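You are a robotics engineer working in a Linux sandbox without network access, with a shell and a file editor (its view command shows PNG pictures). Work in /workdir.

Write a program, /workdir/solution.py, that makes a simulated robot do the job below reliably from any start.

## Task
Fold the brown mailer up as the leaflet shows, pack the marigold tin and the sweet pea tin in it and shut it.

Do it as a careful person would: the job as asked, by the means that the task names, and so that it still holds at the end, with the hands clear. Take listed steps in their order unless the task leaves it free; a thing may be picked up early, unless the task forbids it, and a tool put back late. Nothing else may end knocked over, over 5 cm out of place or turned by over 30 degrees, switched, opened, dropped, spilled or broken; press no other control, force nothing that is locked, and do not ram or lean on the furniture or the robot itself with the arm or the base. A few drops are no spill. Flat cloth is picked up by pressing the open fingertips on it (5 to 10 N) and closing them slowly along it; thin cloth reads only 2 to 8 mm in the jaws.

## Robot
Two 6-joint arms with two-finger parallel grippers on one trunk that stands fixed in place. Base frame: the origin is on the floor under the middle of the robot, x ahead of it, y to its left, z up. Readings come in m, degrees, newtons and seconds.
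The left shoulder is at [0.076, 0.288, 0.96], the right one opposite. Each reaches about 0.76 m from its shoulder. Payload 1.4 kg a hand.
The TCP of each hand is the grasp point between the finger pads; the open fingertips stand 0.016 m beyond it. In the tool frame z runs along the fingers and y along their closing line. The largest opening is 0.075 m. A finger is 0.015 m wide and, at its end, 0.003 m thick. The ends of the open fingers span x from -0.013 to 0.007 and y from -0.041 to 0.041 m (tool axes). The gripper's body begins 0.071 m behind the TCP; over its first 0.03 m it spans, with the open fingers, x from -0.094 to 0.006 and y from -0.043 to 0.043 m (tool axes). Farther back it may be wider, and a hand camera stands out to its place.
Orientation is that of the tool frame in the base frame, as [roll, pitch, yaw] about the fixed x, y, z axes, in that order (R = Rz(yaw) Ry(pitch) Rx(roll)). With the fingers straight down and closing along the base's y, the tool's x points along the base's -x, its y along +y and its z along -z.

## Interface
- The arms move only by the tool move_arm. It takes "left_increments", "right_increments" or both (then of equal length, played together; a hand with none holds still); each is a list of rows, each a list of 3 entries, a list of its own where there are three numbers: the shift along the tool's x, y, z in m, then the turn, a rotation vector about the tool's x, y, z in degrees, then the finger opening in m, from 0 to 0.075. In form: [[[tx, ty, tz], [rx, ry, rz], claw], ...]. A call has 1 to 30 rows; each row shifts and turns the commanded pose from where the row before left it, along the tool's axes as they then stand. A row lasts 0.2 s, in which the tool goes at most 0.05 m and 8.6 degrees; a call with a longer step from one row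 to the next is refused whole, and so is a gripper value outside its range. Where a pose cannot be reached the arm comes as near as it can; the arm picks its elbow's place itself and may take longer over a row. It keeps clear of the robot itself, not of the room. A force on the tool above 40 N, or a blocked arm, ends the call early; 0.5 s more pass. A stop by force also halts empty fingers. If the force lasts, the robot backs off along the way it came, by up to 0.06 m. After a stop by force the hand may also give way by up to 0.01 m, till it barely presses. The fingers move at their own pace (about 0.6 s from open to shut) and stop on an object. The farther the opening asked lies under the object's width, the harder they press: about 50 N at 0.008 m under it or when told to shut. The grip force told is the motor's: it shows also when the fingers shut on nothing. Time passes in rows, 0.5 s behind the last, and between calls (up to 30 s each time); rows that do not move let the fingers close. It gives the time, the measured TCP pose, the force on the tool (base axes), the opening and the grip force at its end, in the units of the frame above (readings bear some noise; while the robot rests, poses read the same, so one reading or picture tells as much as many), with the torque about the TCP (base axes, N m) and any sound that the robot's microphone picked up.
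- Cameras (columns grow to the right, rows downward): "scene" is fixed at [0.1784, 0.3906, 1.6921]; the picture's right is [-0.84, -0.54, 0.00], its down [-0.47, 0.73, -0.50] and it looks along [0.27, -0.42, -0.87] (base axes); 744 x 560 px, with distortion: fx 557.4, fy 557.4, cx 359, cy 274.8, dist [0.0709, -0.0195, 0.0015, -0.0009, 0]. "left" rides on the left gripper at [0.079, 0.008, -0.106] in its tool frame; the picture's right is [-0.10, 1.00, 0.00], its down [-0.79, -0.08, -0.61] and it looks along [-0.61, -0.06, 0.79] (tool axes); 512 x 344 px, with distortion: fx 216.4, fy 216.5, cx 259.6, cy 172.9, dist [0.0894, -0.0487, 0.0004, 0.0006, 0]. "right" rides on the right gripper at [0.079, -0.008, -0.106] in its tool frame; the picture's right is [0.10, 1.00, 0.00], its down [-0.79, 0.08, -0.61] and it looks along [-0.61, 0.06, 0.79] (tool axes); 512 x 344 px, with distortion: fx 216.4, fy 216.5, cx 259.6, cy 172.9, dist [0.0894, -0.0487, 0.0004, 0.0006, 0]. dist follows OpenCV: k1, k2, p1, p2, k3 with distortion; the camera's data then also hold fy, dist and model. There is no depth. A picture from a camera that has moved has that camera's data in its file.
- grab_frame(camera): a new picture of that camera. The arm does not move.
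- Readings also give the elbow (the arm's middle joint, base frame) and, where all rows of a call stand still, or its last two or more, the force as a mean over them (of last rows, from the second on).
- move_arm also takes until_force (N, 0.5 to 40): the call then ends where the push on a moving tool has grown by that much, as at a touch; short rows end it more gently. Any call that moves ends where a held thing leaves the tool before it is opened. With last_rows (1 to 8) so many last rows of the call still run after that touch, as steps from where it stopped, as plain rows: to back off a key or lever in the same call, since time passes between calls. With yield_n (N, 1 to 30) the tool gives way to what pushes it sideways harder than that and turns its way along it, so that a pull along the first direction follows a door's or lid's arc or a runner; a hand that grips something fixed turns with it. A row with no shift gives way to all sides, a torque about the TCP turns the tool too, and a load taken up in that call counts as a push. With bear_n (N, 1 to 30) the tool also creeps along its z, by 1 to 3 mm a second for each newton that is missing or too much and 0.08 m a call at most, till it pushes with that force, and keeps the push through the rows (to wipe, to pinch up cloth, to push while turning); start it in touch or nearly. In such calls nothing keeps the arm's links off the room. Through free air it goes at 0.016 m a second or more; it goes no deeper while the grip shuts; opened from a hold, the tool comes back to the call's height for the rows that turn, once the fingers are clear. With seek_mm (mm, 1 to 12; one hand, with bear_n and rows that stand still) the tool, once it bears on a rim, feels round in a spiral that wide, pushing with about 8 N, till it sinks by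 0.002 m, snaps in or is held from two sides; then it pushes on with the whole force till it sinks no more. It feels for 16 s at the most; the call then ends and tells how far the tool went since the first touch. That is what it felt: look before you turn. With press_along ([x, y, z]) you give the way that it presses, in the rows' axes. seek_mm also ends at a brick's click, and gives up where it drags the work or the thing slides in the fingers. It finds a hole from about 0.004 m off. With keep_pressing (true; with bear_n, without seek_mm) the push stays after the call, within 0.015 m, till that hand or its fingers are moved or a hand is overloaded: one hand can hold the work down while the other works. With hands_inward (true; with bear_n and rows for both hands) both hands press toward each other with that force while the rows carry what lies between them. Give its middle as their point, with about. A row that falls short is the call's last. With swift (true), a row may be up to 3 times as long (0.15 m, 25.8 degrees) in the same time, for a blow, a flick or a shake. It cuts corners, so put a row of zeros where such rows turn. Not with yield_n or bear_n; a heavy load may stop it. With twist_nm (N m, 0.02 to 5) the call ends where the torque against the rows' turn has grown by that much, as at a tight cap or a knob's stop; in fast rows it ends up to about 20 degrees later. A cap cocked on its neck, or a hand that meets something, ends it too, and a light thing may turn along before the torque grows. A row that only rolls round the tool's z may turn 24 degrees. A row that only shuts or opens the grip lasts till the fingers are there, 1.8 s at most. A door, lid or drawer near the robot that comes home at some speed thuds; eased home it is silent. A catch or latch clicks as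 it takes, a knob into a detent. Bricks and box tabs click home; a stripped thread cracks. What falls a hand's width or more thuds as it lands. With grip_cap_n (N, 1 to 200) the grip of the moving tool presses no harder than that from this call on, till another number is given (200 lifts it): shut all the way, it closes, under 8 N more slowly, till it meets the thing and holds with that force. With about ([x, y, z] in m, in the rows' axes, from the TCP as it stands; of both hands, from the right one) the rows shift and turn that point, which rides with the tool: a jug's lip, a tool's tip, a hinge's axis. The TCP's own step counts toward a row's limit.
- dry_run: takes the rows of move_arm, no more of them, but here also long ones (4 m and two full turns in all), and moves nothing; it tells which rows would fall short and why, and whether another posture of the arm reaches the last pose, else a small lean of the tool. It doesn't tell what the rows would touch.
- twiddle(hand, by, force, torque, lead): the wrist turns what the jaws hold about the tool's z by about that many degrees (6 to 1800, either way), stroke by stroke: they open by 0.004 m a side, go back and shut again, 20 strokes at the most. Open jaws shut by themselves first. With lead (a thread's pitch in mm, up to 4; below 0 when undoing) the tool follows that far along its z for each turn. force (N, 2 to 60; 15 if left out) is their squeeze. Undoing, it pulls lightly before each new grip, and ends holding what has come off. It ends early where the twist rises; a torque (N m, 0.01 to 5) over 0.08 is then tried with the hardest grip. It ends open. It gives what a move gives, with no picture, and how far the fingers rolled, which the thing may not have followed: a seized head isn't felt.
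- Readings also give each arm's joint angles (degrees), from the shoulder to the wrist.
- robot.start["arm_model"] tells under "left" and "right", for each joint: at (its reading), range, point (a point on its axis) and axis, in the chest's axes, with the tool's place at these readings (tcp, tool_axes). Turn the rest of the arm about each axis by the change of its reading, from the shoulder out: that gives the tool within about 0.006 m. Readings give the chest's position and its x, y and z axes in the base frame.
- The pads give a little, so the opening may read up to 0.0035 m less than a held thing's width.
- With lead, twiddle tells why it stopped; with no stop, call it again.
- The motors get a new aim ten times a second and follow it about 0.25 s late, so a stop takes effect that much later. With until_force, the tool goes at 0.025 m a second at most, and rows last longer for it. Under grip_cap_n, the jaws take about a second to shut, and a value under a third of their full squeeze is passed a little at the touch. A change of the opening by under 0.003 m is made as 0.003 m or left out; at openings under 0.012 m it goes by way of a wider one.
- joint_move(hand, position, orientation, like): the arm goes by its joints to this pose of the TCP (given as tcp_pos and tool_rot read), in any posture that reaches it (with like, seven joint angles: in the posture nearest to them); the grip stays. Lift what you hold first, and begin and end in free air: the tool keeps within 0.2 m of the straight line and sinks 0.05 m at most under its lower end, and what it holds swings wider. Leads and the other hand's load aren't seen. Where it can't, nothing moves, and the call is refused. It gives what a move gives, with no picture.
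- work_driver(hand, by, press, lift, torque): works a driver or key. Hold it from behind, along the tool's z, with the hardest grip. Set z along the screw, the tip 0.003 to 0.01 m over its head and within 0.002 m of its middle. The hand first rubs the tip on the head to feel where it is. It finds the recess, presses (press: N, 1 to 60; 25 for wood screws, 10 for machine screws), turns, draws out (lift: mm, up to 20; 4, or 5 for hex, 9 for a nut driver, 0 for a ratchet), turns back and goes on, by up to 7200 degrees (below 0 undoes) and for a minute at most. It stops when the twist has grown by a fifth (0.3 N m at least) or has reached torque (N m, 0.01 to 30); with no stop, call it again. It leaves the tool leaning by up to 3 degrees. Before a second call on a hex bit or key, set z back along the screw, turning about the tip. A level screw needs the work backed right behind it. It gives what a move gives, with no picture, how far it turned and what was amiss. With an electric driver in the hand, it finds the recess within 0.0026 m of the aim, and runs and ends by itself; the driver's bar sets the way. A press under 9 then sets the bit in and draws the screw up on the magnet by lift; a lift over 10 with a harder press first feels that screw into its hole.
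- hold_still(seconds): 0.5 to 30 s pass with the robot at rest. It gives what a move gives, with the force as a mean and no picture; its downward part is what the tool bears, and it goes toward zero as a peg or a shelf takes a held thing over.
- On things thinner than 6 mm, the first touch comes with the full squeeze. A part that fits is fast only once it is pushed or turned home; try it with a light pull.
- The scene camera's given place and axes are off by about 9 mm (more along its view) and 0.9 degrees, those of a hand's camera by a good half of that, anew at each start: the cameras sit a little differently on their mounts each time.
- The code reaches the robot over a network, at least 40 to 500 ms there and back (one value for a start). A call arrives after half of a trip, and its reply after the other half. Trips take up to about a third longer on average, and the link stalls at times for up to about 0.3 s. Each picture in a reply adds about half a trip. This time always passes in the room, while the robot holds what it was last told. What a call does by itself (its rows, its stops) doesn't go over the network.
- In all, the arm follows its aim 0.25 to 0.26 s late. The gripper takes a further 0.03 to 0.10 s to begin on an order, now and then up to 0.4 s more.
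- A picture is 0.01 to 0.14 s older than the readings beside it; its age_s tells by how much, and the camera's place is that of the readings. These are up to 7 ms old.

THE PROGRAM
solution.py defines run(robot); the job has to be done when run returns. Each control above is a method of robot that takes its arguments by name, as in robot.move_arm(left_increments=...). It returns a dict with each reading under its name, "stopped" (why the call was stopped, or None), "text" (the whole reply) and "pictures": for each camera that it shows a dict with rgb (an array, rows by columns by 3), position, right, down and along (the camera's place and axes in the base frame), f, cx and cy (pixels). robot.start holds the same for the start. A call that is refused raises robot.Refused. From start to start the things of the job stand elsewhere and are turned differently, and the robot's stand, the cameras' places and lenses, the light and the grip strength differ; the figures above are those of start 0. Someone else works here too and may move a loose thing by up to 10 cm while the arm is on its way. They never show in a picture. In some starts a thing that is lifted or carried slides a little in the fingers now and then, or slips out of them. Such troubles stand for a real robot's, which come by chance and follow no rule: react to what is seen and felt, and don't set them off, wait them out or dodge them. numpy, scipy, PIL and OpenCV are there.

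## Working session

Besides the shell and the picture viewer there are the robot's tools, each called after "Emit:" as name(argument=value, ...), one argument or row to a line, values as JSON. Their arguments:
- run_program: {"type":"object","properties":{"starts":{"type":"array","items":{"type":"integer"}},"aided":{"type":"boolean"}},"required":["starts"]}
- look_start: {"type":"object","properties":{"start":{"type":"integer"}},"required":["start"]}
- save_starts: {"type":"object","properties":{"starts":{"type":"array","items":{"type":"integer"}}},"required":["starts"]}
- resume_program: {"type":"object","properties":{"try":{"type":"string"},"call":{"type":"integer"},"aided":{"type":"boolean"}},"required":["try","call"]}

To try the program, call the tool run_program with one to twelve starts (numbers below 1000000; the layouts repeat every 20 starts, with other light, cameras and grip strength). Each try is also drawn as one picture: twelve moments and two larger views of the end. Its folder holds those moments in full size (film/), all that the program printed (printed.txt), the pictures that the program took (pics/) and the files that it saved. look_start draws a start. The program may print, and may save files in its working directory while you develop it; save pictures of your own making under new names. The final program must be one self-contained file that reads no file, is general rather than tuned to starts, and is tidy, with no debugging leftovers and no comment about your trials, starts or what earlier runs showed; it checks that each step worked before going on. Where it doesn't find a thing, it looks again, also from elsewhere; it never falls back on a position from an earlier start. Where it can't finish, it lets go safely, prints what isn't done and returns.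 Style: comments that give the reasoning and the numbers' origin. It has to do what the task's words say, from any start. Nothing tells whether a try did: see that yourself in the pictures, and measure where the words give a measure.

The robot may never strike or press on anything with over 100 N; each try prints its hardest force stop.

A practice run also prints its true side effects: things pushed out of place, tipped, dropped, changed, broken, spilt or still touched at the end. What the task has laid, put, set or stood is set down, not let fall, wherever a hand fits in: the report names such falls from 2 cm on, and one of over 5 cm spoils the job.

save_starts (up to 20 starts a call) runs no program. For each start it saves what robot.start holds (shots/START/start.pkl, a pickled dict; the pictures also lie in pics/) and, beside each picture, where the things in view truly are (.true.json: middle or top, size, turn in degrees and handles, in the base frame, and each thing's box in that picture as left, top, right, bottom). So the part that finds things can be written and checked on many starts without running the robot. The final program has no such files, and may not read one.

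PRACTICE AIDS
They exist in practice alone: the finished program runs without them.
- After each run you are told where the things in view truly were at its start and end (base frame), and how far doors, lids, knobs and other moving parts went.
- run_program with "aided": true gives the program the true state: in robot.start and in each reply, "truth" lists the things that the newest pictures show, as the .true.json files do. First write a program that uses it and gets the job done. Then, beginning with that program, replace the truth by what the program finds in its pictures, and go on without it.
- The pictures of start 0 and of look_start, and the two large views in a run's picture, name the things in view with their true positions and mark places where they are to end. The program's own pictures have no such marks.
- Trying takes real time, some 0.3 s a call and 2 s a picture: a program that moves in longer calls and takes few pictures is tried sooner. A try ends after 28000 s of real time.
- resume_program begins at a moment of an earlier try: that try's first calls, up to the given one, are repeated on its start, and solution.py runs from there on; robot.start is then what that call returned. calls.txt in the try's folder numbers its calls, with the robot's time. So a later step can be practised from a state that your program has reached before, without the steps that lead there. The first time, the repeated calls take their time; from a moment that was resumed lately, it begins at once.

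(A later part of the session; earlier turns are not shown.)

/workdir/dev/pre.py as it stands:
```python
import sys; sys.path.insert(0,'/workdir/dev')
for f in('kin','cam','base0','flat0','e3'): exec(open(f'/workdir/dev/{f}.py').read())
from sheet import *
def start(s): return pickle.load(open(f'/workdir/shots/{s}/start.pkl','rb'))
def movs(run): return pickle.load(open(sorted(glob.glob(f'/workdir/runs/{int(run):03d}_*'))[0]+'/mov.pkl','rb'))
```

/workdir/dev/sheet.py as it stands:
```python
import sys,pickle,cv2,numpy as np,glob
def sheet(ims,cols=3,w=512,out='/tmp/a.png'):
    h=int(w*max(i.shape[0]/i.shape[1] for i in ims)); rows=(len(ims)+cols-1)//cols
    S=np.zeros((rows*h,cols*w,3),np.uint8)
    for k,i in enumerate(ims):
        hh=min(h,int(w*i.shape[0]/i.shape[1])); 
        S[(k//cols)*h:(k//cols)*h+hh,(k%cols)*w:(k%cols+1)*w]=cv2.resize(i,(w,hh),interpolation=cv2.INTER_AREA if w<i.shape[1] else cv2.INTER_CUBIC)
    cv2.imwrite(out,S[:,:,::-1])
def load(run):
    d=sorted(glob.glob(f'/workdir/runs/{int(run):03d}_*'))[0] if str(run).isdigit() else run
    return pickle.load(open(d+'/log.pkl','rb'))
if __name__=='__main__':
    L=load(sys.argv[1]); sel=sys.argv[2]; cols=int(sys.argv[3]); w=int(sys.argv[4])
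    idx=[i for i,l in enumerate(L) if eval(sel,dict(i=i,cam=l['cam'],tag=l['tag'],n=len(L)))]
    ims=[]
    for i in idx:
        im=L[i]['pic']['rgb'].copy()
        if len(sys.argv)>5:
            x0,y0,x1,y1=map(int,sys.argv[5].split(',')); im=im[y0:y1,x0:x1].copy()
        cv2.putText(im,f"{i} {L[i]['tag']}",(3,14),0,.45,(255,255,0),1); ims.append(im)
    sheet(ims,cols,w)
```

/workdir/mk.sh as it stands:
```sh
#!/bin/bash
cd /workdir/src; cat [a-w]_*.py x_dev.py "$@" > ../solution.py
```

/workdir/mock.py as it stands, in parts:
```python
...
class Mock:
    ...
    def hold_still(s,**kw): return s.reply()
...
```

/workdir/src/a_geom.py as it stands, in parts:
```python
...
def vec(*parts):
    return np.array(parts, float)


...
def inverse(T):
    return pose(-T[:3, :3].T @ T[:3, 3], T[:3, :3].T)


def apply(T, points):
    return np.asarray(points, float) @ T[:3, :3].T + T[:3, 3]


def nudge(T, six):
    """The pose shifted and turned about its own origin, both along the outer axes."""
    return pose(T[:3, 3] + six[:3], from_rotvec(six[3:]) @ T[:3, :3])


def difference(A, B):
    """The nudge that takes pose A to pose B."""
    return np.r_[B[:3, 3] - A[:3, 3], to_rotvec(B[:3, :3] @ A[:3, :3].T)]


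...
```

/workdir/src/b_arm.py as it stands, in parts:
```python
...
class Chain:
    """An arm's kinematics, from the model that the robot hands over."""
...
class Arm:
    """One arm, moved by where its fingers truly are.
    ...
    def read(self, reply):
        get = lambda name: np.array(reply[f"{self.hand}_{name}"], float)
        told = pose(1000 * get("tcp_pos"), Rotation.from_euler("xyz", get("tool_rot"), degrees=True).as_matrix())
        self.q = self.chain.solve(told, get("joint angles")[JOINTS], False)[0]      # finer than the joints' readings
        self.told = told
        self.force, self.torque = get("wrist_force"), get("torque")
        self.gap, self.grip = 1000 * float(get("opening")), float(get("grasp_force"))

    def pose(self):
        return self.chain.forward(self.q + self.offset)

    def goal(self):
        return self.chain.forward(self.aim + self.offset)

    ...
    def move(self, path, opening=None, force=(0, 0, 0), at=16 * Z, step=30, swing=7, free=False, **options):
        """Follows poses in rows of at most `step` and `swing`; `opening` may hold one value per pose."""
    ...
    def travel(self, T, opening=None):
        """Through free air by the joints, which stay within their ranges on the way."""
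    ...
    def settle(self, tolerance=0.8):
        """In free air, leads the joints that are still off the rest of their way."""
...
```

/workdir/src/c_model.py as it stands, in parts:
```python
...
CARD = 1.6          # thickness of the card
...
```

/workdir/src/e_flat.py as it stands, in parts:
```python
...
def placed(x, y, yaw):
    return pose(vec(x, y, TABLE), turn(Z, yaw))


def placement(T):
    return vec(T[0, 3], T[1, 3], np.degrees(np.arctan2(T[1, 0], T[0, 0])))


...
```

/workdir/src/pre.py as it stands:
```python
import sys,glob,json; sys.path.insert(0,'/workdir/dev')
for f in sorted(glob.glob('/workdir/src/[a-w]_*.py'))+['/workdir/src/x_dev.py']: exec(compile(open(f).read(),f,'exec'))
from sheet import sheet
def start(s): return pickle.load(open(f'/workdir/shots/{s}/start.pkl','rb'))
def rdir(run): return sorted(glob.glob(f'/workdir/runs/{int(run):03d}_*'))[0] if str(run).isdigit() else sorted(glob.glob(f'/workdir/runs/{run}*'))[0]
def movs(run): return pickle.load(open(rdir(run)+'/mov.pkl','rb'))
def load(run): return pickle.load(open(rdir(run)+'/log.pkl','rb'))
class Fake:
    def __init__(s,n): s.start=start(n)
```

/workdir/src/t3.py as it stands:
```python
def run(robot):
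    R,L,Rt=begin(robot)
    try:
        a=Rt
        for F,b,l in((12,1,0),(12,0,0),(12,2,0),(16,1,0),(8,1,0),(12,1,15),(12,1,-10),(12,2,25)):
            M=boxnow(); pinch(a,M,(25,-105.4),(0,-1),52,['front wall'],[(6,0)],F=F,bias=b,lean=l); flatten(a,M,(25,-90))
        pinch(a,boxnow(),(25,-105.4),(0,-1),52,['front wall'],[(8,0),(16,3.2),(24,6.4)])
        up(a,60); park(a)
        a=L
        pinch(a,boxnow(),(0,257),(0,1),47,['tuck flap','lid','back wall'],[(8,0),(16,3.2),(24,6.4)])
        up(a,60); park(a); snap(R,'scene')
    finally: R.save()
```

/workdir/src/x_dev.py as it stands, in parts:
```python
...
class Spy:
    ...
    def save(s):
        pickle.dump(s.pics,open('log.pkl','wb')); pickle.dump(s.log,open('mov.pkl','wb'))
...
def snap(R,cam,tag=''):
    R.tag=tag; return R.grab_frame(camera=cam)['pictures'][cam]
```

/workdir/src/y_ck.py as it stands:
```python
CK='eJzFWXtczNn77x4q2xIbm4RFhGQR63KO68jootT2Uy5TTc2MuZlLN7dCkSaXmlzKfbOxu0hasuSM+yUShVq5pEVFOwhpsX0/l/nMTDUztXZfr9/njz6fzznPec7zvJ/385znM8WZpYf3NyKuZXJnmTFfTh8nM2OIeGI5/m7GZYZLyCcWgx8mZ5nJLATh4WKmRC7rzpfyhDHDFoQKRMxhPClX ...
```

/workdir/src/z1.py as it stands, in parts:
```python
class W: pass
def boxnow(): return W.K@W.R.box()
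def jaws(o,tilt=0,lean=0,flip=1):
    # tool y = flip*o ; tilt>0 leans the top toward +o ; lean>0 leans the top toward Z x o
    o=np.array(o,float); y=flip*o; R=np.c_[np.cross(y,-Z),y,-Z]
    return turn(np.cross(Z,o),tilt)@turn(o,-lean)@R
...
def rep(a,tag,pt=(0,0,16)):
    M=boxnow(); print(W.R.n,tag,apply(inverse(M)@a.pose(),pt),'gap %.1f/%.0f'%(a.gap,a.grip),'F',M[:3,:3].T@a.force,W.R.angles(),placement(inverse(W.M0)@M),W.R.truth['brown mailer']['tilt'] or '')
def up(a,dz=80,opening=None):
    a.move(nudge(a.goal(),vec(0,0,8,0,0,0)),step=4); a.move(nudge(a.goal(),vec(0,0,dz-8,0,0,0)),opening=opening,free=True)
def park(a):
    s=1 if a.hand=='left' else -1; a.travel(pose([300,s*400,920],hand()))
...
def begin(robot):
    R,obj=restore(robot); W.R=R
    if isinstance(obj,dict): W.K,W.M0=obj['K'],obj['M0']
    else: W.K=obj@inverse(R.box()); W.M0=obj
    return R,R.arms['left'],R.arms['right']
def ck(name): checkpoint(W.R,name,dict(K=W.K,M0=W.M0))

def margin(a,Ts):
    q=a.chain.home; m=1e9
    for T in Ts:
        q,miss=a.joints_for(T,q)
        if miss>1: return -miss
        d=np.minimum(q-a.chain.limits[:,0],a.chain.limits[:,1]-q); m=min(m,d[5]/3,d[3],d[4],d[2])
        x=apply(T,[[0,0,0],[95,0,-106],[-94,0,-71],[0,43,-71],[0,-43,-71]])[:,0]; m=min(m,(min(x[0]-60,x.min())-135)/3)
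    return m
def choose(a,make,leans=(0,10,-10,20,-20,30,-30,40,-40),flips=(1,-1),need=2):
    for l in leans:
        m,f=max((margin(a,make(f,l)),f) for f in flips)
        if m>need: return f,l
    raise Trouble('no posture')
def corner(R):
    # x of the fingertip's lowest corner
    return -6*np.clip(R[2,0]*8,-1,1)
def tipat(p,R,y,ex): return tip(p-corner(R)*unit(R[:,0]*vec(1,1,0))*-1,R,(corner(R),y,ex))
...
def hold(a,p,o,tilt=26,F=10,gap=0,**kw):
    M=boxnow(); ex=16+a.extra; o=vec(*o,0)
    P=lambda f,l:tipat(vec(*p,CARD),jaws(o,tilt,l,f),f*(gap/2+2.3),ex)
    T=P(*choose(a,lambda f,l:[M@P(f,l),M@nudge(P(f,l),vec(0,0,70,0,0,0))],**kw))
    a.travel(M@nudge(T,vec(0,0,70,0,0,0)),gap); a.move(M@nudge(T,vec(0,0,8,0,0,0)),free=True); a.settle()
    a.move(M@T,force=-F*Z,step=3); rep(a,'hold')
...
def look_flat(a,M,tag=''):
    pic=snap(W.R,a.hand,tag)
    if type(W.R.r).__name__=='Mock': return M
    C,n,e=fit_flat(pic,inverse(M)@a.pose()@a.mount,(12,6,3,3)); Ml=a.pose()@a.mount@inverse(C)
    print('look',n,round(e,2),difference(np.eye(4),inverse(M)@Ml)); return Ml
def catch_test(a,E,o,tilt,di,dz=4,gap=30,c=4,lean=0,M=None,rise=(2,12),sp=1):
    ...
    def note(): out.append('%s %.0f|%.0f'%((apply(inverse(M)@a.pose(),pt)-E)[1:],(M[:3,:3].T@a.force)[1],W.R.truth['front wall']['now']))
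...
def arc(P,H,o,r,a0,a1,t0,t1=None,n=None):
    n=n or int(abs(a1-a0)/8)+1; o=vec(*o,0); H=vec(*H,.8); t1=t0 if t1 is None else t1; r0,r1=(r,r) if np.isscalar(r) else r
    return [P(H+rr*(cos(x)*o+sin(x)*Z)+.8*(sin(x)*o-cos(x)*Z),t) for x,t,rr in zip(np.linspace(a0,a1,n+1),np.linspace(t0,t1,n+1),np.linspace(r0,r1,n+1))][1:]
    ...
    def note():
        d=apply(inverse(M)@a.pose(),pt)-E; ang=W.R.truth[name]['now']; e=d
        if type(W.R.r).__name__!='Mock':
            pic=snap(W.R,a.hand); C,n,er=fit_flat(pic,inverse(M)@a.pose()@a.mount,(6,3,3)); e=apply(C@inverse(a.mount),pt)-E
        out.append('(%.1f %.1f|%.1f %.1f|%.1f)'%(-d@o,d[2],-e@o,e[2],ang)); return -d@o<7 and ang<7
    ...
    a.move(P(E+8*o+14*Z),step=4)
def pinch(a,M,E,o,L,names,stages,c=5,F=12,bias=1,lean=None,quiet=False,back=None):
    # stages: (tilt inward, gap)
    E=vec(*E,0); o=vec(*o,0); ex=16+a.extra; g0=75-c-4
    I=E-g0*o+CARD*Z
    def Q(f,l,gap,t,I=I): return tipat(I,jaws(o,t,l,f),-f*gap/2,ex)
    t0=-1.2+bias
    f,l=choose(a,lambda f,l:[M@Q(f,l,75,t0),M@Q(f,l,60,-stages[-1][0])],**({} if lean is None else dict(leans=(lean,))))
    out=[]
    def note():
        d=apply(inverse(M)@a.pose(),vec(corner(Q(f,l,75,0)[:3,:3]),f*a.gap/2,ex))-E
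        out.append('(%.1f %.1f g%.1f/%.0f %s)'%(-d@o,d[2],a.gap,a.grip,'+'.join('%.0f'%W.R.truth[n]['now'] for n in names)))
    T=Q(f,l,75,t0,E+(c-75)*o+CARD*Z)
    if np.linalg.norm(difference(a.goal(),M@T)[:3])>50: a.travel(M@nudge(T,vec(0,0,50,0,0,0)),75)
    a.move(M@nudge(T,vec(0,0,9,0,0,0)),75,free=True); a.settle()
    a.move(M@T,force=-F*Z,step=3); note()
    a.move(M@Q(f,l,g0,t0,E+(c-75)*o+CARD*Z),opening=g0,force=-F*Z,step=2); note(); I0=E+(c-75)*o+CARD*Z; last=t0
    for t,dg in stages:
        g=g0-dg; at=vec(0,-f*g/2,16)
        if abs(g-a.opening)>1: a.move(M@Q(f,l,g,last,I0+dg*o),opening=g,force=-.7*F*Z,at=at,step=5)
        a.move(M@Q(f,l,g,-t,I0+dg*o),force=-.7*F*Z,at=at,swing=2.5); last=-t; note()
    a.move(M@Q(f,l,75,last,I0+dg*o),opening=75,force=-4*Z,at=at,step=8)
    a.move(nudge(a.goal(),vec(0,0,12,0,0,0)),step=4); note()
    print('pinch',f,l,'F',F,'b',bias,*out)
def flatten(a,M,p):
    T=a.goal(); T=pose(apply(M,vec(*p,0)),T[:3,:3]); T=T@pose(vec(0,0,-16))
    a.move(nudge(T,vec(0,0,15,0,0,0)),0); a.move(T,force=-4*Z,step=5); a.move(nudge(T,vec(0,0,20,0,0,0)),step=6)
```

Emit:
resume_program(
  try="024_start17",
  call=59,
  aided=true,
)

```text
start 17: the program crashed; ended at 215 s after 64 calls; force stops 0; side effects: none; picture: runs/031_start17/film.png
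truly, at the start (base frame, m): brown mailer middle [0.356, 0.076, 0.741], turned -77.0 degrees; marigold tin middle [0.4, -0.254, 0.764], turned -82.0 degrees; brown mailer inside top [0.36, 0.076, 0.742], turned -77.0 degrees; sweet pea tin middle [0.49, -0.235, 0.764], turned -74.0 degrees; brown mailer front wall middle [0.279, 0.058, 0.741], turned to 0.0 degrees (shut 90.0, open 0.0); brown mailer left front ear middle [0.256, 0.162, 0.741], turned to -0.0 degrees (shut 90.0, open 0.0); brown mailer left outer wall middle [0.331, 0.185, 0.741], turned to -0.0 degrees (shut 90.0, open 0.0); brown mailer left wall top middle [0.324, 0.212, 0.741], turned to 0.0 degrees (shut 90.0, open 0.0); brown mailer back wall middle [0.434, 0.094, 0.741], turned to -0.0 degrees (shut 90.0, open 0.0); brown mailer left back ear middle [0.408, 0.197, 0.741], turned to 0.0 degrees (shut 90.0, open 0.0); brown mailer right front ear middle [0.304, -0.046, 0.741], turned to -0.0 degrees (shut 90.0, open 0.0); brown mailer right outer wall middle [0.381, -0.034, 0.741], turned to -0.0 degrees (shut 90.0, open 0.0); brown mailer left inner wall middle [0.318, 0.239, 0.741], turned to 0.0 degrees (shut 90.0, open 0.0); seed tin board middle [0.445, -0.244, 0.745], turned -78.0 degrees; brown mailer right wall top middle [0.388, -0.061, 0.741], turned to 0.0 degrees (shut 90.0, open 0.0); brown mailer right back ear middle [0.456, -0.011, 0.741], turned to 0.0 degrees (shut 90.0, open 0.0)
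truly, at the end (base frame, m): brown mailer middle [0.351, 0.127, 0.741], turned -8.0 degrees; marigold tin middle [0.4, -0.254, 0.764], turned -82.0 degrees; brown mailer inside top [0.351, 0.131, 0.742], turned -8.0 degrees; sweet pea tin middle [0.49, -0.235, 0.764], turned -74.0 degrees; brown mailer front wall middle [0.34, 0.049, 0.741], turned to -0.0 degrees (shut 90.0, open 0.0); brown mailer right front ear middle [0.446, 0.036, 0.741], turned to 0.1 degrees (shut 90.0, open 0.0); brown mailer right outer wall middle [0.462, 0.112, 0.741], turned to 0.0 degrees (shut 90.0, open 0.0); brown mailer left front ear middle [0.234, 0.065, 0.741], turned to 0.0 degrees (shut 90.0, open 0.0); brown mailer right wall top middle [0.49, 0.108, 0.741], turned to 0.0 degrees (shut 90.0, open 0.0); brown mailer left outer wall middle [0.24, 0.143, 0.741], turned to 0.1 degrees (shut 90.0, open 0.0); brown mailer right inner wall middle [0.517, 0.104, 0.741], turned to 0.0 degrees (shut 90.0, open 0.0); brown mailer back wall middle [0.362, 0.206, 0.741], turned to 0.0 degrees (shut 90.0, open 0.0); brown mailer right back ear middle [0.467, 0.19, 0.741], turned to 0.1 degrees (shut 90.0, open 0.0); brown mailer left wall top middle [0.212, 0.147, 0.741], turned to -0.0 degrees (shut 90.0, open 0.0); brown mailer tuck flap middle [0.383, 0.358, 0.741], turned to 0.0 degrees (shut 90.0, open 0.0); brown mailer left lid wing middle [0.277, 0.299, 0.741], turned to 0.0 degrees (shut 90.0, open 0.0)
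truly, parts that move: brown mailer front wall turns from 90 (shut) to 0 (open) degrees: 0 at the start, 0 to 0.1 on the way, -0 at the end; brown mailer left front ear turns from 90 (shut) to 0 (open) degrees: -0 at the start, -0 to -0 on the way, 0 at the end; brown mailer left outer wall turns from 90 (shut) to 0 (open) degrees: -0 at the start, -0 to 0.1 on the way, 0.1 at the end; brown mailer left wall top turns from 90 (shut) to 0 (open) degrees: 0 at the start, 0 to 0 on the way, -0 at the end; brown mailer back wall turns from 90 (shut) to 0 (open) degrees: -0 at the start, -0 to -0 on the way, 0 at the end; brown mailer left back ear turns from 90 (shut) to 0 (open) degrees: 0 at the start, 0 to 0.4 on the way, 0.4 at the end; brown mailer right front ear turns from 90 (shut) to 0 (open) degrees: -0 at the start, -0 to 0.1 on the way, 0.1 at the end; brown mailer right outer wall turns from 90 (shut) to 0 (open) degrees: -0 at the start, -0 to 0.1 on the way, 0 at the end
pinch -1 0 F 12 b 1 (-8.2 -0.2 g74.9/0 0) (0.4 -0.5 g65.8/0 0) (0.4 7.8 g65.8/0 0) (-4.0 22.4 g74.6/0 0)
pinch -1 0 F 12 b 0 (-8.0 2.1 g74.9/0 0) (0.2 1.0 g65.5/0 0) (-0.2 7.4 g65.5/0 0) (-7.5 17.2 g74.9/0 0)
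pinch -1 0 F 12 b 2 (-8.1 -0.8 g74.6/0 0) (-0.4 -1.1 g66.7/6 0) (1.0 7.9 g65.5/0 0) (-3.7 20.5 g74.4/0 0)
pinch -1 0 F 16 b 1 (-9.3 -1.3 g74.9/0 0) (-0.1 -1.3 g65.8/0 0) (0.2 6.7 g65.5/0 0) (-4.2 20.7 g74.9/0 0)
pinch -1 0 F 8 b 1 (-8.5 1.1 g74.9/0 0) (-0.6 0.9 g66.2/0 0) (-0.1 8.7 g66.2/0 0) (-4.6 21.6 g74.9/0 0)
Traceback (most recent call last):
  File "solution.py", line 645, in run
    M=boxnow(); pinch(a,M,(25,-105.4),(0,-1),52,['front wall'],[(6,0)],F=F,bias=b,lean=l); flatten(a,M,(25,-90))
                ~~~~~^^^^^^^^^^^^^^^^^^^^^^^^^^^^^^^^^^^^^^^^^^^^^^^^^^^^^^^^^^^^^^^^^^^^
  File "solution.py", line 620, in pinch
    f,l=choose(a,lambda f,l:[M@Q(f,l,75,t0),M@Q(f,l,60,-stages[-1][0])],**({} if lean is None else dict(leans=(lean,))))
        ~~~~~~^^^^^^^^^^^^^^^^^^^^^^^^^^^^^^^^^^^^^^^^^^^^^^^^^^^^^^^^^^^^^^^^^^^^^^^^^^^^^^^^^^^^^^^^^^^^^^^^^^^^^^^^^^
  File "solution.py", line 526, in choose
    raise Trouble('no posture')
<run_path>.Trouble: no posture
```

```bash
cd /workdir; sed -i 's/ex=16+a.extra; g0=75-c-4$/ex=16+a.extra; g0=62/' src/z1.py
python3 - <<'E'
s=open('/workdir/src/z1.py').read()
s=s.replace("a.move(M@nudge(T,vec(0,0,9,0,0,0)),75,free=True); a.settle()\n    a.move(M@T,force=-F*Z,step=3); note()","a.move(M@nudge(T,vec(0,0,20,0,0,0)),75,free=True); M=placed(*placement(look_flat(a,M))); a.move(M@nudge(T,vec(0,0,9,0,0,0)),75,free=True); a.settle()\n    a.move(M@T,force=-F*Z,step=3); note()")
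s=s.replace("    print('look',n,round(e,2),difference(np.eye(4),inverse(M)@Ml)); return Ml","    return Ml")
s=s.replace("a.move(M@Q(f,l,g0,t0,E+(c-75)*o+CARD*Z),opening=g0,force=-F*Z,step=2); note(); I0=E+(c-75)*o+CARD*Z; last=t0","I0=E-g0*o+CARD*Z; last=t0\n    a.move([M@Q(f,l,g,t0,E+(max(0,c-(75-g))-g)*o+CARD*Z) for g in np.linspace(75,g0,5)[1:]],opening=np.linspace(75,g0,5)[1:],force=-F*Z,step=5); note()")
open('/workdir/src/z1.py','w').write(s)
s=open('/workdir/src/t3.py').read()
s=s.replace("(12,1,15),(12,1,-10),(12,2,25)","(12,1,10),(12,1,-10),(12,2,-20)").replace("[(8,0),(16,3.2),(24,6.4)]","[(8,0),(16,0),(24,3.2),(32,3.2)]")
open('/workdir/src/t3.py','w').write(s)
E
./mk.sh y_ck.py z1.py t3.py; python3 mock.py | tail -3| cut -c1-100
```

```text
    raise Trouble(f"the {self.hand} arm cannot reach its place")
<run_path>.Trouble: the right arm cannot reach its place
```

```bash
cd /workdir; python3 - <<'E'
import sys
exec(open('/workdir/src/pre.py').read()); exec(open('src/y_ck.py').read()); exec(open('src/z1.py').read())
ck_=pickle.loads(zlib.decompress(base64.b64decode(CK)))
class A: pass
for h in('left','right'):
    d=ck_['arms'][h]; a=Arm.__new__(Arm); a.__dict__.update(d); a.chain=Chain.__new__(Chain); a.chain.__dict__.update(d['chain'])
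    print(h,a.chain.limits.T)
    M=placed(354.9,115.9,-10.3)
    E,o=(vec(25,-105.4,0),vec(0,-1,0)) if h=='right' else (vec(0,257,0),vec(0,1,0))
    for f in(1,-1):
      for l in(-20,-10,0,10,20):
        print(f,l,[int(margin(a,[M@tipat(E-62*o,jaws(o,t,l,f),-f*31,16)])) for t in(0,-8,-16,-24,-32)])
E
```

```text
left [[-144.  -84.    6.  -84.    6. -114.]
 [ 169.  114.  171.   84.  174.  114.]]
1 -20 [16, 18, 19, 18, 16]
1 -10 [32, 33, 34, 34, 33]
1 0 [32, 33, 34, 36, 37]
1 10 [31, 32, 33, 34, 35]
1 20 [31, 32, 32, 33, 33]
-1 -20 [-152, -171, -190, -211, -233]
-1 -10 [-145, -161, -178, -196, -215]
-1 0 [-138, -151, -165, -179, -195]
-1 10 [-132, -142, -152, -162, -173]
-1 20 [-127, -133, -139, -144, -149]
right [[-144.  -84.    6.  -84.    6. -114.]
 [ 169.  114.  171.   84.  174.  114.]]
1 -20 [1, 1, 2, 2, -30]
1 -10 [0, 1, 1, 2, -48]
1 0 [-8, -3, 0, -67, -94]
1 10 [-21, -14, -10, -123, -114]
1 20 [-36, -27, -69, -134, -129]
-1 -20 [17, 17, 16, -17, -86]
-1 -10 [18, 18, 11, -33, -71]
-1 0 [19, 17, -50, -62, -87]
-1 10 [20, -28, -52, -76, -98]
-1 20 [-30, -45, -69, -89, -109]
```

```bash
cd /workdir; sed -i 's/^        a=Rt$/        a=L/; s/(12,1,10),(12,1,-10),(12,2,-20)/(12,1,10),(12,1,-10),(12,2,20)/' src/t3.py
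./mk.sh y_ck.py z1.py t3.py; python3 mock.py | tail -3| cut -c1-100
```

```text
    raise Trouble('no posture')
<run_path>.Trouble: no posture
```

```bash
cd /workdir; sed -i 's/(12,1,10),(12,1,-10),(12,2,20)/(12,1,None),(12,2,None),(16,2,None)/; s/F=F,bias=b,lean=l/F=F,bias=b/' src/t3.py
./mk.sh y_ck.py z1.py t3.py; python3 mock.py | tail -3| cut -c1-100
```

```text
mock ok ['pinch -1 0 F 12 b 1 (4.2 -33.3 g75.0/0 0) (7.6 -30.6 g62.0/0 0) (2.3 -8.2 g62.0/0 0) (-14.
```

Emit:
resume_program(
  try="024_start17",
  call=59,
  aided=true,
)

```text
start 17: the program ran to its end; ended at 330 s after 150 calls; force stops 0; side effects: none; picture: runs/032_start17/film.png
truly, at the start (base frame, m): brown mailer middle [0.356, 0.076, 0.741], turned -77.0 degrees; marigold tin middle [0.4, -0.254, 0.764], turned -82.0 degrees; brown mailer inside top [0.36, 0.076, 0.742], turned -77.0 degrees; sweet pea tin middle [0.49, -0.235, 0.764], turned -74.0 degrees; brown mailer front wall middle [0.279, 0.058, 0.741], turned to 0.0 degrees (shut 90.0, open 0.0); brown mailer left front ear middle [0.256, 0.162, 0.741], turned to -0.0 degrees (shut 90.0, open 0.0); brown mailer left outer wall middle [0.331, 0.185, 0.741], turned to -0.0 degrees (shut 90.0, open 0.0); brown mailer left wall top middle [0.324, 0.212, 0.741], turned to 0.0 degrees (shut 90.0, open 0.0); brown mailer back wall middle [0.434, 0.094, 0.741], turned to -0.0 degrees (shut 90.0, open 0.0); brown mailer left back ear middle [0.408, 0.197, 0.741], turned to 0.0 degrees (shut 90.0, open 0.0); brown mailer right front ear middle [0.304, -0.046, 0.741], turned to -0.0 degrees (shut 90.0, open 0.0); brown mailer right outer wall middle [0.381, -0.034, 0.741], turned to -0.0 degrees (shut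 90.0, open 0.0); brown mailer left inner wall middle [0.318, 0.239, 0.741], turned to 0.0 degrees (shut 90.0, open 0.0); seed tin board middle [0.445, -0.244, 0.745], turned -78.0 degrees; brown mailer right wall top middle [0.388, -0.061, 0.741], turned to 0.0 degrees (shut 90.0, open 0.0); brown mailer right back ear middle [0.456, -0.011, 0.741], turned to 0.0 degrees (shut 90.0, open 0.0)
truly, at the end (base frame, m): brown mailer middle [0.355, 0.142, 0.741], turned -6.0 degrees; marigold tin middle [0.4, -0.254, 0.764], turned -82.0 degrees; brown mailer inside top [0.355, 0.146, 0.742], turned -6.0 degrees; sweet pea tin middle [0.49, -0.235, 0.764], turned -74.0 degrees; brown mailer left lid wing middle [0.276, 0.311, 0.741], turned to 0.1 degrees (shut 90.0, open 0.0); brown mailer tuck flap middle [0.381, 0.373, 0.741], turned to 0.1 degrees (shut 90.0, open 0.0); brown mailer lid middle [0.372, 0.299, 0.741], turned to 0.0 degrees (shut 90.0, open 0.0); brown mailer left back ear middle [0.257, 0.231, 0.741], turned to 0.3 degrees (shut 90.0, open 0.0); seed tin board middle [0.445, -0.244, 0.745], turned -78.0 degrees; brown mailer back wall middle [0.364, 0.221, 0.741], turned to -0.0 degrees (shut 90.0, open 0.0); brown mailer right lid wing middle [0.469, 0.29, 0.741], turned to 0.1 degrees (shut 90.0, open 0.0); brown mailer left outer wall middle [0.243, 0.154, 0.741], turned to 0.0 degrees (shut 90.0, open 0.0); brown mailer left wall top middle [0.215, 0.157, 0.741], turned to -0.0 degrees (shut 90.0, open 0.0); brown mailer left inner wall middle [0.188, 0.161, 0.741], turned to -0.0 degrees (shut 90.0, open 0.0); brown mailer right back ear middle [0.469, 0.207, 0.741], turned to 0.1 degrees (shut 90.0, open 0.0); brown mailer right outer wall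 middle [0.466, 0.129, 0.741], turned to 0.0 degrees (shut 90.0, open 0.0)
truly, parts that move: brown mailer front wall turns from 90 (shut) to 0 (open) degrees: 0 at the start, 0 to 8.6 on the way, 0.1 at the end; brown mailer left front ear turns from 90 (shut) to 0 (open) degrees: -0 at the start, -0 to 0.1 on the way, 0.1 at the end; brown mailer left outer wall turns from 90 (shut) to 0 (open) degrees: -0 at the start, -0 to 0.1 on the way, 0 at the end; brown mailer left wall top turns from 90 (shut) to 0 (open) degrees: 0 at the start, 0 to 0 on the way, -0 at the end; brown mailer back wall turns from 90 (shut) to 0 (open) degrees: -0 at the start, -0.1 to -0 on the way, -0 at the end; brown mailer left back ear turns from 90 (shut) to 0 (open) degrees: 0 at the start, 0 to 0.4 on the way, 0.3 at the end; brown mailer right front ear turns from 90 (shut) to 0 (open) degrees: -0 at the start, -0 to 0.5 on the way, 0.5 at the end; brown mailer right outer wall turns from 90 (shut) to 0 (open) degrees: -0 at the start, -0 to 0.1 on the way, 0 at the end
pinch -1 0 F 12 b 1 (-1.8 0.1 g74.9/0 0) (4.4 -0.1 g62.9/6 0) (4.0 7.6 g62.6/5 8) (-11.1 21.1 g74.6/0 0)
pinch -1 0 F 12 b 0 (-2.4 2.5 g74.9/0 0) (5.8 1.6 g62.4/4 -0) (6.4 7.6 g61.7/0 0) (-8.8 20.5 g74.4/0 0)
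pinch -1 0 F 12 b 2 (-1.5 -0.2 g74.9/0 0) (2.2 -0.2 g63.6/7 -0) (3.3 7.9 g63.4/6 8) (-11.0 22.1 g74.9/0 0)
pinch -1 0 F 16 b 1 (-1.8 0.3 g74.9/0 0) (3.6 -0.1 g63.6/8 -0) (3.9 7.9 g63.4/7 8) (-11.1 22.9 g74.9/0 0)
pinch -1 0 F 8 b 1 (-4.2 1.6 g74.4/0 0) (1.9 1.1 g62.9/4 0) (3.4 7.8 g61.9/0 0) (-12.8 23.3 g74.9/0 0)
pinch -1 0 F 12 b 1 (-1.8 0.6 g74.9/0 0) (2.7 0.3 g63.1/7 0) (4.0 7.5 g61.9/0 0) (-11.6 21.5 g74.9/0 0)
pinch -1 0 F 12 b 2 (-3.8 -0.3 g74.9/0 0) (1.6 0.2 g62.6/6 1) (1.9 7.8 g62.4/4 9) (-11.1 18.3 g74.9/0 0)
pinch -1 0 F 16 b 2 (-3.8 -0.8 g74.6/0 0) (1.3 -0.4 g63.6/11 1) (1.2 7.4 g62.9/7 8) (-13.3 20.7 g74.9/0 0)
pinch -1 0 F 12 b 1 (-3.3 0.8 g74.9/0 0) (3.1 0.3 g62.9/5 0) (4.0 9.2 g61.9/0 0) (6.0 17.8 g61.9/0 0) (9.7 24.5 g58.8/0 0) (13.9 31.8 g58.6/0 0) (-5.3 51.2 g74.9/0 0)
pinch 1 0 F 12 b 1 (-4.6 0.6 g74.9/0 0+0+-0) (2.3 0.5 g62.9/8 0+0+-0) (2.9 9.2 g62.6/6 11+0+-0) (5.8 17.6 g61.4/0 0+0+-0) (10.1 24.6 g58.3/0 0+0+-0) (13.5 32.0 g58.1/0 0+0+-0) (-4.8 51.3 g74.6/0 0+0+-0)
```

```bash
cd /workdir; python3 - <<'E'
s=open('/workdir/src/z1.py').read()
s=s.replace("g0=62","g0=min(66,L+12)").replace("c=5,F=12,bias=1,lean=None","c=5,F=14,bias=2.3,lean=None")
s+='''
def wedge(a,M,E,o,tilt=40,gap=30,c=6,di=12,z=1.5,also=(),**kw):
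    E=vec(*E,0); o=vec(*o,0); ex=16+a.extra
    Q=lambda f,l,p,t=tilt,g=gap:tipat(vec(*p),jaws(o,t,l,f),f*(g/2+2.3),ex)
    f,l=choose(a,lambda f,l:[M@Q(f,l,E+c*o)]+[M@Q(f,l,p,t) for p,t in also],**kw); pt=vec(corner(Q(f,l,E)[:3,:3]),f*(gap/2+2.3),ex)
    P=lambda p,t=tilt,g=gap:M@Q(f,l,p,t,g)
    a.travel(P(E+(c+4)*o+50*Z),gap); a.move(P(E+(c+4)*o+8*Z),free=True); a.move(P(E+c*o+z*Z),free=True); a.settle(); rep(a,'before',pt)
    a.move(P(E-di*.6*o+z*Z),step=3); rep(a,'under',pt)
    return P,pt
'''
open('/workdir/src/z1.py','w').write(s)
E
cat > src/t3.py <<'E'
def run(robot):
    R,L,Rt=begin(robot)
    try:
        S=[(6,0),(13,3.1),(22,6.2),(29,6.2)]
        pinch(L,boxnow(),(0,257),(0,1),47,['tuck flap','lid','back wall'],S); up(L,50)
        pinch(L,boxnow(),(25,-105.4),(0,-1),52,['front wall'],S); up(L,50)
        hold(L,(0,38),(0,1))
        a=Rt; M=boxnow(); H=(25,-53.5); o=(0,-1)
        P,pt=wedge(a,M,(25,-105.4),o,also=[((25,-15,4),26)])
        a.move(arc(P,H,o,(44,40),3,60,40),step=5); rep(a,'60',pt)
        a.move(arc(P,H,o,40,60,90,40,26),step=6); rep(a,'90',pt)
        a.move(arc(P,H,o,40,90,35,26),step=6); rep(a,'rest',pt)
        a.move(arc(P,H,o,40,35,120,26),step=6); rep(a,'120',pt); snap(R,'scene')
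        a.move(arc(P,H,o,40,120,45,26),step=6); rep(a,'rest',pt)
        a.move(arc(P,H,o,40,45,130,26),step=6); rep(a,'130',pt)
        up(L,70); park(L); rep(a,'alone',pt)
        a.move(arc(P,H,o,40,130,150,26),step=6); rep(a,'150',pt)
        a.move(arc(P,H,o,40,150,60,26),step=6); rep(a,'rest',pt)
        a.move(arc(P,H,o,40,60,165,26),step=6); rep(a,'165',pt)
        a.move(arc(P,H,o,40,165,178,26),step=3,force=-3*Z); rep(a,'178',pt); snap(R,'scene')
        a.move(arc(P,H,o,40,178,70,26),step=6); rep(a,'rest',pt)
        R.hold_still(seconds=20); rep(a,'rest20',pt)
        up(a,70); park(a); snap(R,'scene'); ck('front')
    finally: R.save()
E
./mk.sh y_ck.py z1.py t3.py; python3 mock.py | tail -3| cut -c1-100
```

```text
mock ok ['pinch 1 0 F 14 b 2.3 (0.8 -28.6 g75.0/0 0+0+-0) (3.5 -26.1 g59.0/0 0+0+-0) (0.8 -5.8 g59.0
```

Emit:
resume_program(
  try="024_start17",
  call=59,
  aided=true,
)

```text
start 17: the program ran to its end; ended at 243 s after 69 calls; force stops 0; side effects: none; picture: runs/033_start17/film.png
truly, at the start (base frame, m): brown mailer middle [0.356, 0.076, 0.741], turned -77.0 degrees; marigold tin middle [0.4, -0.254, 0.764], turned -82.0 degrees; brown mailer inside top [0.36, 0.076, 0.742], turned -77.0 degrees; sweet pea tin middle [0.49, -0.235, 0.764], turned -74.0 degrees; brown mailer front wall middle [0.279, 0.058, 0.741], turned to 0.0 degrees (shut 90.0, open 0.0); brown mailer left front ear middle [0.256, 0.162, 0.741], turned to -0.0 degrees (shut 90.0, open 0.0); brown mailer left outer wall middle [0.331, 0.185, 0.741], turned to -0.0 degrees (shut 90.0, open 0.0); brown mailer left wall top middle [0.324, 0.212, 0.741], turned to 0.0 degrees (shut 90.0, open 0.0); brown mailer back wall middle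 [0.434, 0.094, 0.741], turned to -0.0 degrees (shut 90.0, open 0.0); brown mailer left back ear middle [0.408, 0.197, 0.741], turned to 0.0 degrees (shut 90.0, open 0.0); brown mailer right front ear middle [0.304, -0.046, 0.741], turned to -0.0 degrees (shut 90.0, open 0.0); brown mailer right outer wall middle [0.381, -0.034, 0.741], turned to -0.0 degrees (shut 90.0, open 0.0); brown mailer left inner wall middle [0.318, 0.239, 0.741], turned to 0.0 degrees (shut 90.0, open 0.0); seed tin board middle [0.445, -0.244, 0.745], turned -78.0 degrees; brown mailer right wall top middle [0.388, -0.061, 0.741], turned to 0.0 degrees (shut 90.0, open 0.0); brown mailer right back ear middle [0.456, -0.011, 0.741], turned to 0.0 degrees (shut 90.0, open 0.0)
truly, at the end (base frame, m): brown mailer middle [0.35, 0.125, 0.741], turned -8.0 degrees; marigold tin middle [0.4, -0.254, 0.764], turned -82.0 degrees; brown mailer inside top [0.35, 0.129, 0.742], turned -8.0 degrees; sweet pea tin middle [0.49, -0.235, 0.764], turned -74.0 degrees; brown mailer tuck flap middle [0.383, 0.356, 0.741], turned to 0.1 degrees (shut 90.0, open 0.0); brown mailer left lid wing middle [0.277, 0.297, 0.741], turned to 0.1 degrees (shut 90.0, open 0.0); brown mailer lid middle [0.373, 0.281, 0.741], turned to -0.0 degrees (shut 90.0, open 0.0); seed tin board middle [0.445, -0.244, 0.745], turned -78.0 degrees; brown mailer back wall middle [0.361, 0.204, 0.741], turned to 0.0 degrees (shut 90.0, open 0.0); brown mailer right lid wing middle [0.469, 0.269, 0.741], turned to 0.1 degrees (shut 90.0, open 0.0); brown mailer left outer wall middle [0.239, 0.141, 0.741], turned to 0.0 degrees (shut 90.0, open 0.0); brown mailer left wall top middle [0.211, 0.145, 0.741], turned to -0.0 degrees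 (shut 90.0, open 0.0); brown mailer left inner wall middle [0.183, 0.149, 0.741], turned to -0.0 degrees (shut 90.0, open 0.0); brown mailer right back ear middle [0.467, 0.187, 0.741], turned to 0.1 degrees (shut 90.0, open 0.0); brown mailer right outer wall middle [0.461, 0.109, 0.741], turned to 0.0 degrees (shut 90.0, open 0.0); brown mailer left front ear middle [0.233, 0.063, 0.741], turned to 0.0 degrees (shut 90.0, open 0.0)
truly, parts that move: brown mailer front wall turns from 90 (shut) to 0 (open) degrees: 0 at the start, 0 to 8.7 on the way, 0 at the end; brown mailer left front ear turns from 90 (shut) to 0 (open) degrees: -0 at the start, -0 to -0 on the way, 0 at the end; brown mailer left outer wall turns from 90 (shut) to 0 (open) degrees: -0 at the start, -0 to 0.1 on the way, 0 at the end; brown mailer left wall top turns from 90 (shut) to 0 (open) degrees: 0 at the start, 0 to 0 on the way, -0 at the end; brown mailer back wall turns from 90 (shut) to 0 (open) degrees: -0 at the start, -0 to -0 on the way, 0 at the end; brown mailer left back ear turns from 90 (shut) to 0 (open) degrees: 0 at the start, 0 to 0.4 on the way, 0.4 at the end; brown mailer right front ear turns from 90 (shut) to 0 (open) degrees: -0 at the start, -0 to 0.1 on the way, 0.1 at the end; brown mailer right outer wall turns from 90 (shut) to 0 (open) degrees: -0 at the start, -0 to 0.1 on the way, 0 at the end
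pinch 1 0 F 14 b 2.3 (-5.3 -0.7 g74.9/0 0+0+-0) (-0.3 -0.5 g61.0/10 0+0+-0) (0.3 7.4 g60.7/9 9+0+-0) (3.3 13.9 g55.4/0 0+0+-0) (8.1 20.1 g52.1/0 0+0+-0) (11.1 26.4 g52.1/0 0+0+-0) (-11.2 48.5 g74.6/0 0+0+-0)
pinch -1 0 F 14 b 2.3 (-4.4 -0.3 g74.6/0 0) (0.6 -0.1 g65.3/8 0) (0.1 8.2 g65.0/7 9) (2.7 14.8 g60.7/0 0) (7.5 22.5 g57.6/0 0) (9.9 28.9 g57.6/0 0) (-7.6 49.6 g74.9/0 0)
101 hold [-1.5 41.8  2.5] gap 0.0/39 F [-2.9 -0.1 13.9]  [-49.1   5.5  68.6] 
106 before [  25.5 -110.9    1.4] gap 30.2/0 F [-0.8 -1.6  0.1]  [-49.1   5.5  68.6] 
107 under [  22.9 -104.5   -0.4] gap 30.5/0 F [-3.1 -7.4  3.9]  [-49.1   5.5  68.6] 
108 60 [ 23.7 -74.1  34.9] gap 30.2/0 F [-2.5 -2.9  1.7]  [-49.1   5.5  68.6] 
109 90 [ 23.9 -54.3  39.6] gap 30.2/0 F [-2.3 -4.7  1.8]  [-49.1   5.5  68.6] 
110 rest [ 25.2 -85.6  19.8] gap 30.2/0 F [-2.3 -2.   2. ]  [-49.1   5.5  68.6] 
111 120 [ 23.6 -34.6  33.6] gap 30.2/0 F [-5.3 -6.   1.4]  [-49.1   5.5  68.6] 
113 rest [ 26.8 -81.   28.5] gap 30.2/0 F [ 2.5  3.1 -1.5]  [-49.1   5.5  68.6] 
114 130 [ 23.1 -29.7  30.6] gap 30.2/0 F [-2.2 -4.5  0.3]  [-49.1   5.5  68.6] 
117 alone [ 23.1 -29.7  30.6] gap 30.2/0 F [-2.2 -4.5  0.3]  [-49.1   5.5  68.6] 
118 150 [ 24.8 -19.3  20. ] gap 30.2/0 F [-3.8 -5.5  1.3]  [-49.1   5.5  68.6] 
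119 rest [ 25.9 -72.   35.1] gap 30.2/0 F [ 2.8  4.2 -1.3]  [-49.1   5.5  68.6] 
120 165 [ 23.7 -14.8  11.5] gap 30.2/0 F [-5.2 -7.3  1.8]  [-49.1   5.5  68.6] 
121 178 [ 24.5 -18.2   1.3] gap 30.2/0 F [-0.6 -1.9  4.9]  [-49.1   5.5  68.6] 
123 rest [ 25.9 -65.5  39. ] gap 30.2/0 F [ 3.1  3.9 -1.9]  [-49.1   5.5  68.6] 
124 rest20 [ 25.9 -65.5  39. ] gap 30.2/0 F [ 3.1  3.9 -1.9]  [-49.1   5.5  68.6] 
CK front 128
```

```bash
cd /workdir; python3 - <<'E'
s=open('/workdir/src/z1.py').read()
i=s.index('def pinch('); j=s.index('def flatten')
s=s[:i]+'''def pinch(a,M,E,o,L,names,tilts=(8,16,24,32),c=5,F=14,bias=2.6,b=-2,Fin=2,look=True,**kw):
    E=vec(*E,0); o=vec(*o,0); ex=16+a.extra; g0=L+b; g1=g0+14
    def Q(f,l,gap,t,I): return tipat(I,jaws(o,t,l,f),-f*(gap/2+2.3),ex)
    t0=bias-np.degrees(CARD/g0); I0=E-(g0+2.3)*o+CARD*Z
    f,l=choose(a,lambda f,l:[M@Q(f,l,g1,t0,I0),M@Q(f,l,g0,-tilts[-1],I0)],**kw)
    out=[]
    def note():
        d=apply(inverse(M)@a.pose(),vec(corner(Q(f,l,75,0,I0)[:3,:3]),f*a.gap/2,ex))-E
        out.append('(%.1f %.1f g%.1f/%.0f %s)'%(-d@o,d[2],a.gap,a.grip,'+'.join('%.0f'%W.R.truth[n]['now'] for n in names)))
    P=lambda g:Q(f,l,g,t0,E+(max(0,c-(g1-g))-g-2.3)*o+CARD*Z); T=P(g1)
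    if np.linalg.norm(difference(a.goal(),M@T)[:3])>50: a.travel(M@nudge(T,vec(0,0,50,0,0,0)),g1)
    a.move(M@nudge(T,vec(0,0,20,0,0,0)),g1,free=True)
    if look: M=placed(*placement(look_flat(a,M)))
    a.move(M@nudge(T,vec(0,0,9,0,0,0)),free=True); a.settle()
    a.move(M@T,force=-F*Z,step=3); note()
    gs=np.linspace(g1,g0,5)[1:]; a.move([M@P(g) for g in gs],opening=gs,force=-F*Z,step=5); note()
    at=vec(0,-f*g0/2,16); ow=M[:3,:3]@o
    for t in tilts:
        a.move(M@Q(f,l,g0,-t,I0),force=-.7*F*Z-Fin*ow,at=at,swing=2.5); note()
    a.move(M@Q(f,l,g1+6,-t,I0),opening=g1+6,force=-4*Z,at=at,step=8)
    a.move(nudge(a.goal(),vec(0,0,12,0,0,0)),step=4); note()
    print('pinch',names[0],f,l,'F',F,'b',b,*out)
'''+s[j:]
open('/workdir/src/z1.py','w').write(s)
E
cat > src/t3.py <<'E'
def run(robot):
    R,L,Rt=begin(robot)
    try:
        pinch(L,boxnow(),(0,257),(0,1),47.2,['tuck flap','lid']); up(L,50)
        pinch(L,boxnow(),(122.5,172),(1,0),44.5,['right lid wing'],b=0); up(L,50)
        pinch(L,boxnow(),(-122.5,172),(-1,0),44.5,['left lid wing'],b=-3.5,tilts=(8,16,24)); up(L,50)
        pinch(L,boxnow(),(25,-105.4),(0,-1),51.9,['front wall']); up(L,50); park(L)
        pinch(Rt,boxnow(),(193,0),(1,0),50.3,['right inner wall','right wall top']); up(Rt,50); park(Rt)
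        snap(R,'scene'); ck('set')
    finally: R.save()
E
./mk.sh y_ck.py z1.py t3.py; python3 mock.py | tail -3| cut -c1-100
```

```text
mock ok ['pinch tuck flap 1 0 F 14 b -2 (1.6 -28.1 g59.2/0 0+0) (4.2 -25.7 g45.2/0 0+0) (13.6 -8.4 g
```

Emit:
resume_program(
  try="024_start17",
  call=59,
  aided=true,
)

```text
start 17: the program ran to its end; ended at 250 s after 91 calls; force stops 0; side effects: none; picture: runs/034_start17/film.png
truly, at the start (base frame, m): brown mailer middle [0.356, 0.076, 0.741], turned -77.0 degrees; marigold tin middle [0.4, -0.254, 0.764], turned -82.0 degrees; brown mailer inside top [0.36, 0.076, 0.742], turned -77.0 degrees; sweet pea tin middle [0.49, -0.235, 0.764], turned -74.0 degrees; brown mailer front wall middle [0.279, 0.058, 0.741], turned to 0.0 degrees (shut 90.0, open 0.0); brown mailer left front ear middle [0.256, 0.162, 0.741], turned to -0.0 degrees (shut 90.0, open 0.0); brown mailer left outer wall middle [0.331, 0.185, 0.741], turned to -0.0 degrees (shut 90.0, open 0.0); brown mailer left wall top middle [0.324, 0.212, 0.741], turned to 0.0 degrees (shut 90.0, open 0.0); brown mailer back wall middle [0.434, 0.094, 0.741], turned to -0.0 degrees (shut 90.0, open 0.0); brown mailer left back ear middle [0.408, 0.197, 0.741], turned to 0.0 degrees (shut 90.0, open 0.0); brown mailer right front ear middle [0.304, -0.046, 0.741], turned to -0.0 degrees (shut 90.0, open 0.0); brown mailer right outer wall middle [0.381, -0.034, 0.741], turned to -0.0 degrees (shut 90.0, open 0.0); brown mailer left inner wall middle [0.318, 0.239, 0.741], turned to 0.0 degrees (shut 90.0, open 0.0); seed tin board middle [0.445, -0.244, 0.745], turned -78.0 degrees; brown mailer right wall top middle [0.388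, -0.061, 0.741], turned to 0.0 degrees (shut 90.0, open 0.0); brown mailer right back ear middle [0.456, -0.011, 0.741], turned to 0.0 degrees (shut 90.0, open 0.0)
truly, at the end (base frame, m): brown mailer middle [0.348, 0.127, 0.741], turned -8.0 degrees; marigold tin middle [0.4, -0.254, 0.764], turned -82.0 degrees; brown mailer inside top [0.348, 0.131, 0.742], turned -8.0 degrees; sweet pea tin middle [0.49, -0.235, 0.764], turned -74.0 degrees; brown mailer tuck flap middle [0.38, 0.357, 0.745], turned to 11.0 degrees (shut 90.0, open 0.0); brown mailer left lid wing middle [0.274, 0.298, 0.741], turned to 0.7 degrees (shut 90.0, open 0.0); brown mailer lid middle [0.37, 0.283, 0.741], turned to -0.0 degrees (shut 90.0, open 0.0); seed tin board middle [0.445, -0.244, 0.745], turned -78.0 degrees; brown mailer back wall middle [0.359, 0.206, 0.741], turned to -0.0 degrees (shut 90.0, open 0.0); brown mailer right lid wing middle [0.465, 0.272, 0.745], turned to 12.6 degrees (shut 90.0, open 0.0); brown mailer left outer wall middle [0.237, 0.142, 0.741], turned to 0.1 degrees (shut 90.0, open 0.0); brown mailer left wall top middle [0.209, 0.146, 0.741], turned to -0.0 degrees (shut 90.0, open 0.0); brown mailer left inner wall middle [0.181, 0.15, 0.741], turned to -0.0 degrees (shut 90.0, open 0.0); brown mailer right back ear middle [0.464, 0.189, 0.741], turned to 0.2 degrees (shut 90.0, open 0.0); brown mailer right outer wall middle [0.459, 0.111, 0.741], turned to 0.0 degrees (shut 90.0, open 0.0); brown mailer left front ear middle [0.231, 0.065, 0.744], turned to 0.0 degrees (shut 90.0, open 0.0)
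truly, parts that move: brown mailer front wall turns from 90 (shut) to 0 (open) degrees: 0 at the start, 0 to 24.5 on the way, 6.5 at the end; brown mailer left front ear turns from 90 (shut) to 0 (open) degrees: -0 at the start, -0 to -0 on the way, 0 at the end; brown mailer left outer wall turns from 90 (shut) to 0 (open) degrees: -0 at the start, -0 to 0.1 on the way, 0.1 at the end; brown mailer left wall top turns from 90 (shut) to 0 (open) degrees: 0 at the start, 0 to 0 on the way, -0 at the end; brown mailer back wall turns from 90 (shut) to 0 (open) degrees: -0 at the start, -0.1 to -0 on the way, -0 at the end; brown mailer left back ear turns from 90 (shut) to 0 (open) degrees: 0 at the start, 0 to 0.4 on the way, 0.3 at the end; brown mailer right front ear turns from 90 (shut) to 0 (open) degrees: -0 at the start, -0 to 0.3 on the way, 0.3 at the end; brown mailer right outer wall turns from 90 (shut) to 0 (open) degrees: -0 at the start, -0 to 0.2 on the way, 0 at the end
pinch tuck flap 1 0 F 14 b -2 (-2.5 -0.1 g58.8/0 0+-0) (2.5 -0.1 g47.3/12 0+-0) (4.5 7.0 g46.8/8 9+-0) (5.9 13.1 g46.3/6 17+-0) (8.2 19.2 g45.8/4 25+-0) (11.5 25.4 g45.6/2 33+-0) (-9.1 48.6 g65.0/0 11+-0)
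pinch right lid wing -1 0 F 14 b 0 (-0.9 -0.4 g58.1/0 0) (5.1 -0.4 g46.3/9 0) (5.2 6.8 g45.6/6 10) (6.5 12.3 g45.4/5 18) (8.4 18.0 g45.1/3 27) (11.9 23.4 g44.6/1 36) (-10.1 48.8 g64.3/0 13)
pinch left lid wing 1 0 F 14 b -3.5 (-8.1 -0.2 g55.2/0 0) (0.7 -1.4 g41.8/6 0) (2.9 4.9 g40.3/0 1) (4.0 11.4 g40.1/0 1) (6.1 17.5 g40.1/0 1) (-14.8 38.4 g61.4/0 1)
pinch front wall -1 0 F 14 b -2 (-2.3 -0.2 g64.3/0 0) (2.5 -0.1 g51.1/6 0) (5.1 8.2 g50.9/6 9) (6.7 14.9 g50.6/4 17) (9.3 21.1 g50.4/3 24) (13.1 27.2 g49.4/0 6) (-9.1 48.6 g70.1/0 6)
pinch right inner wall -1 -40 F 14 b -2 (0.6 -5.2 g61.9/0 -0+0) (4.8 -5.0 g49.7/6 0+-0) (8.0 3.8 g48.5/0 1+-0) (9.6 10.4 g48.5/0 1+-0) (12.5 17.1 g48.2/0 1+-0) (15.8 22.9 g48.2/0 1+-0) (-8.5 43.7 g68.9/0 1+-0)
CK set 150
```

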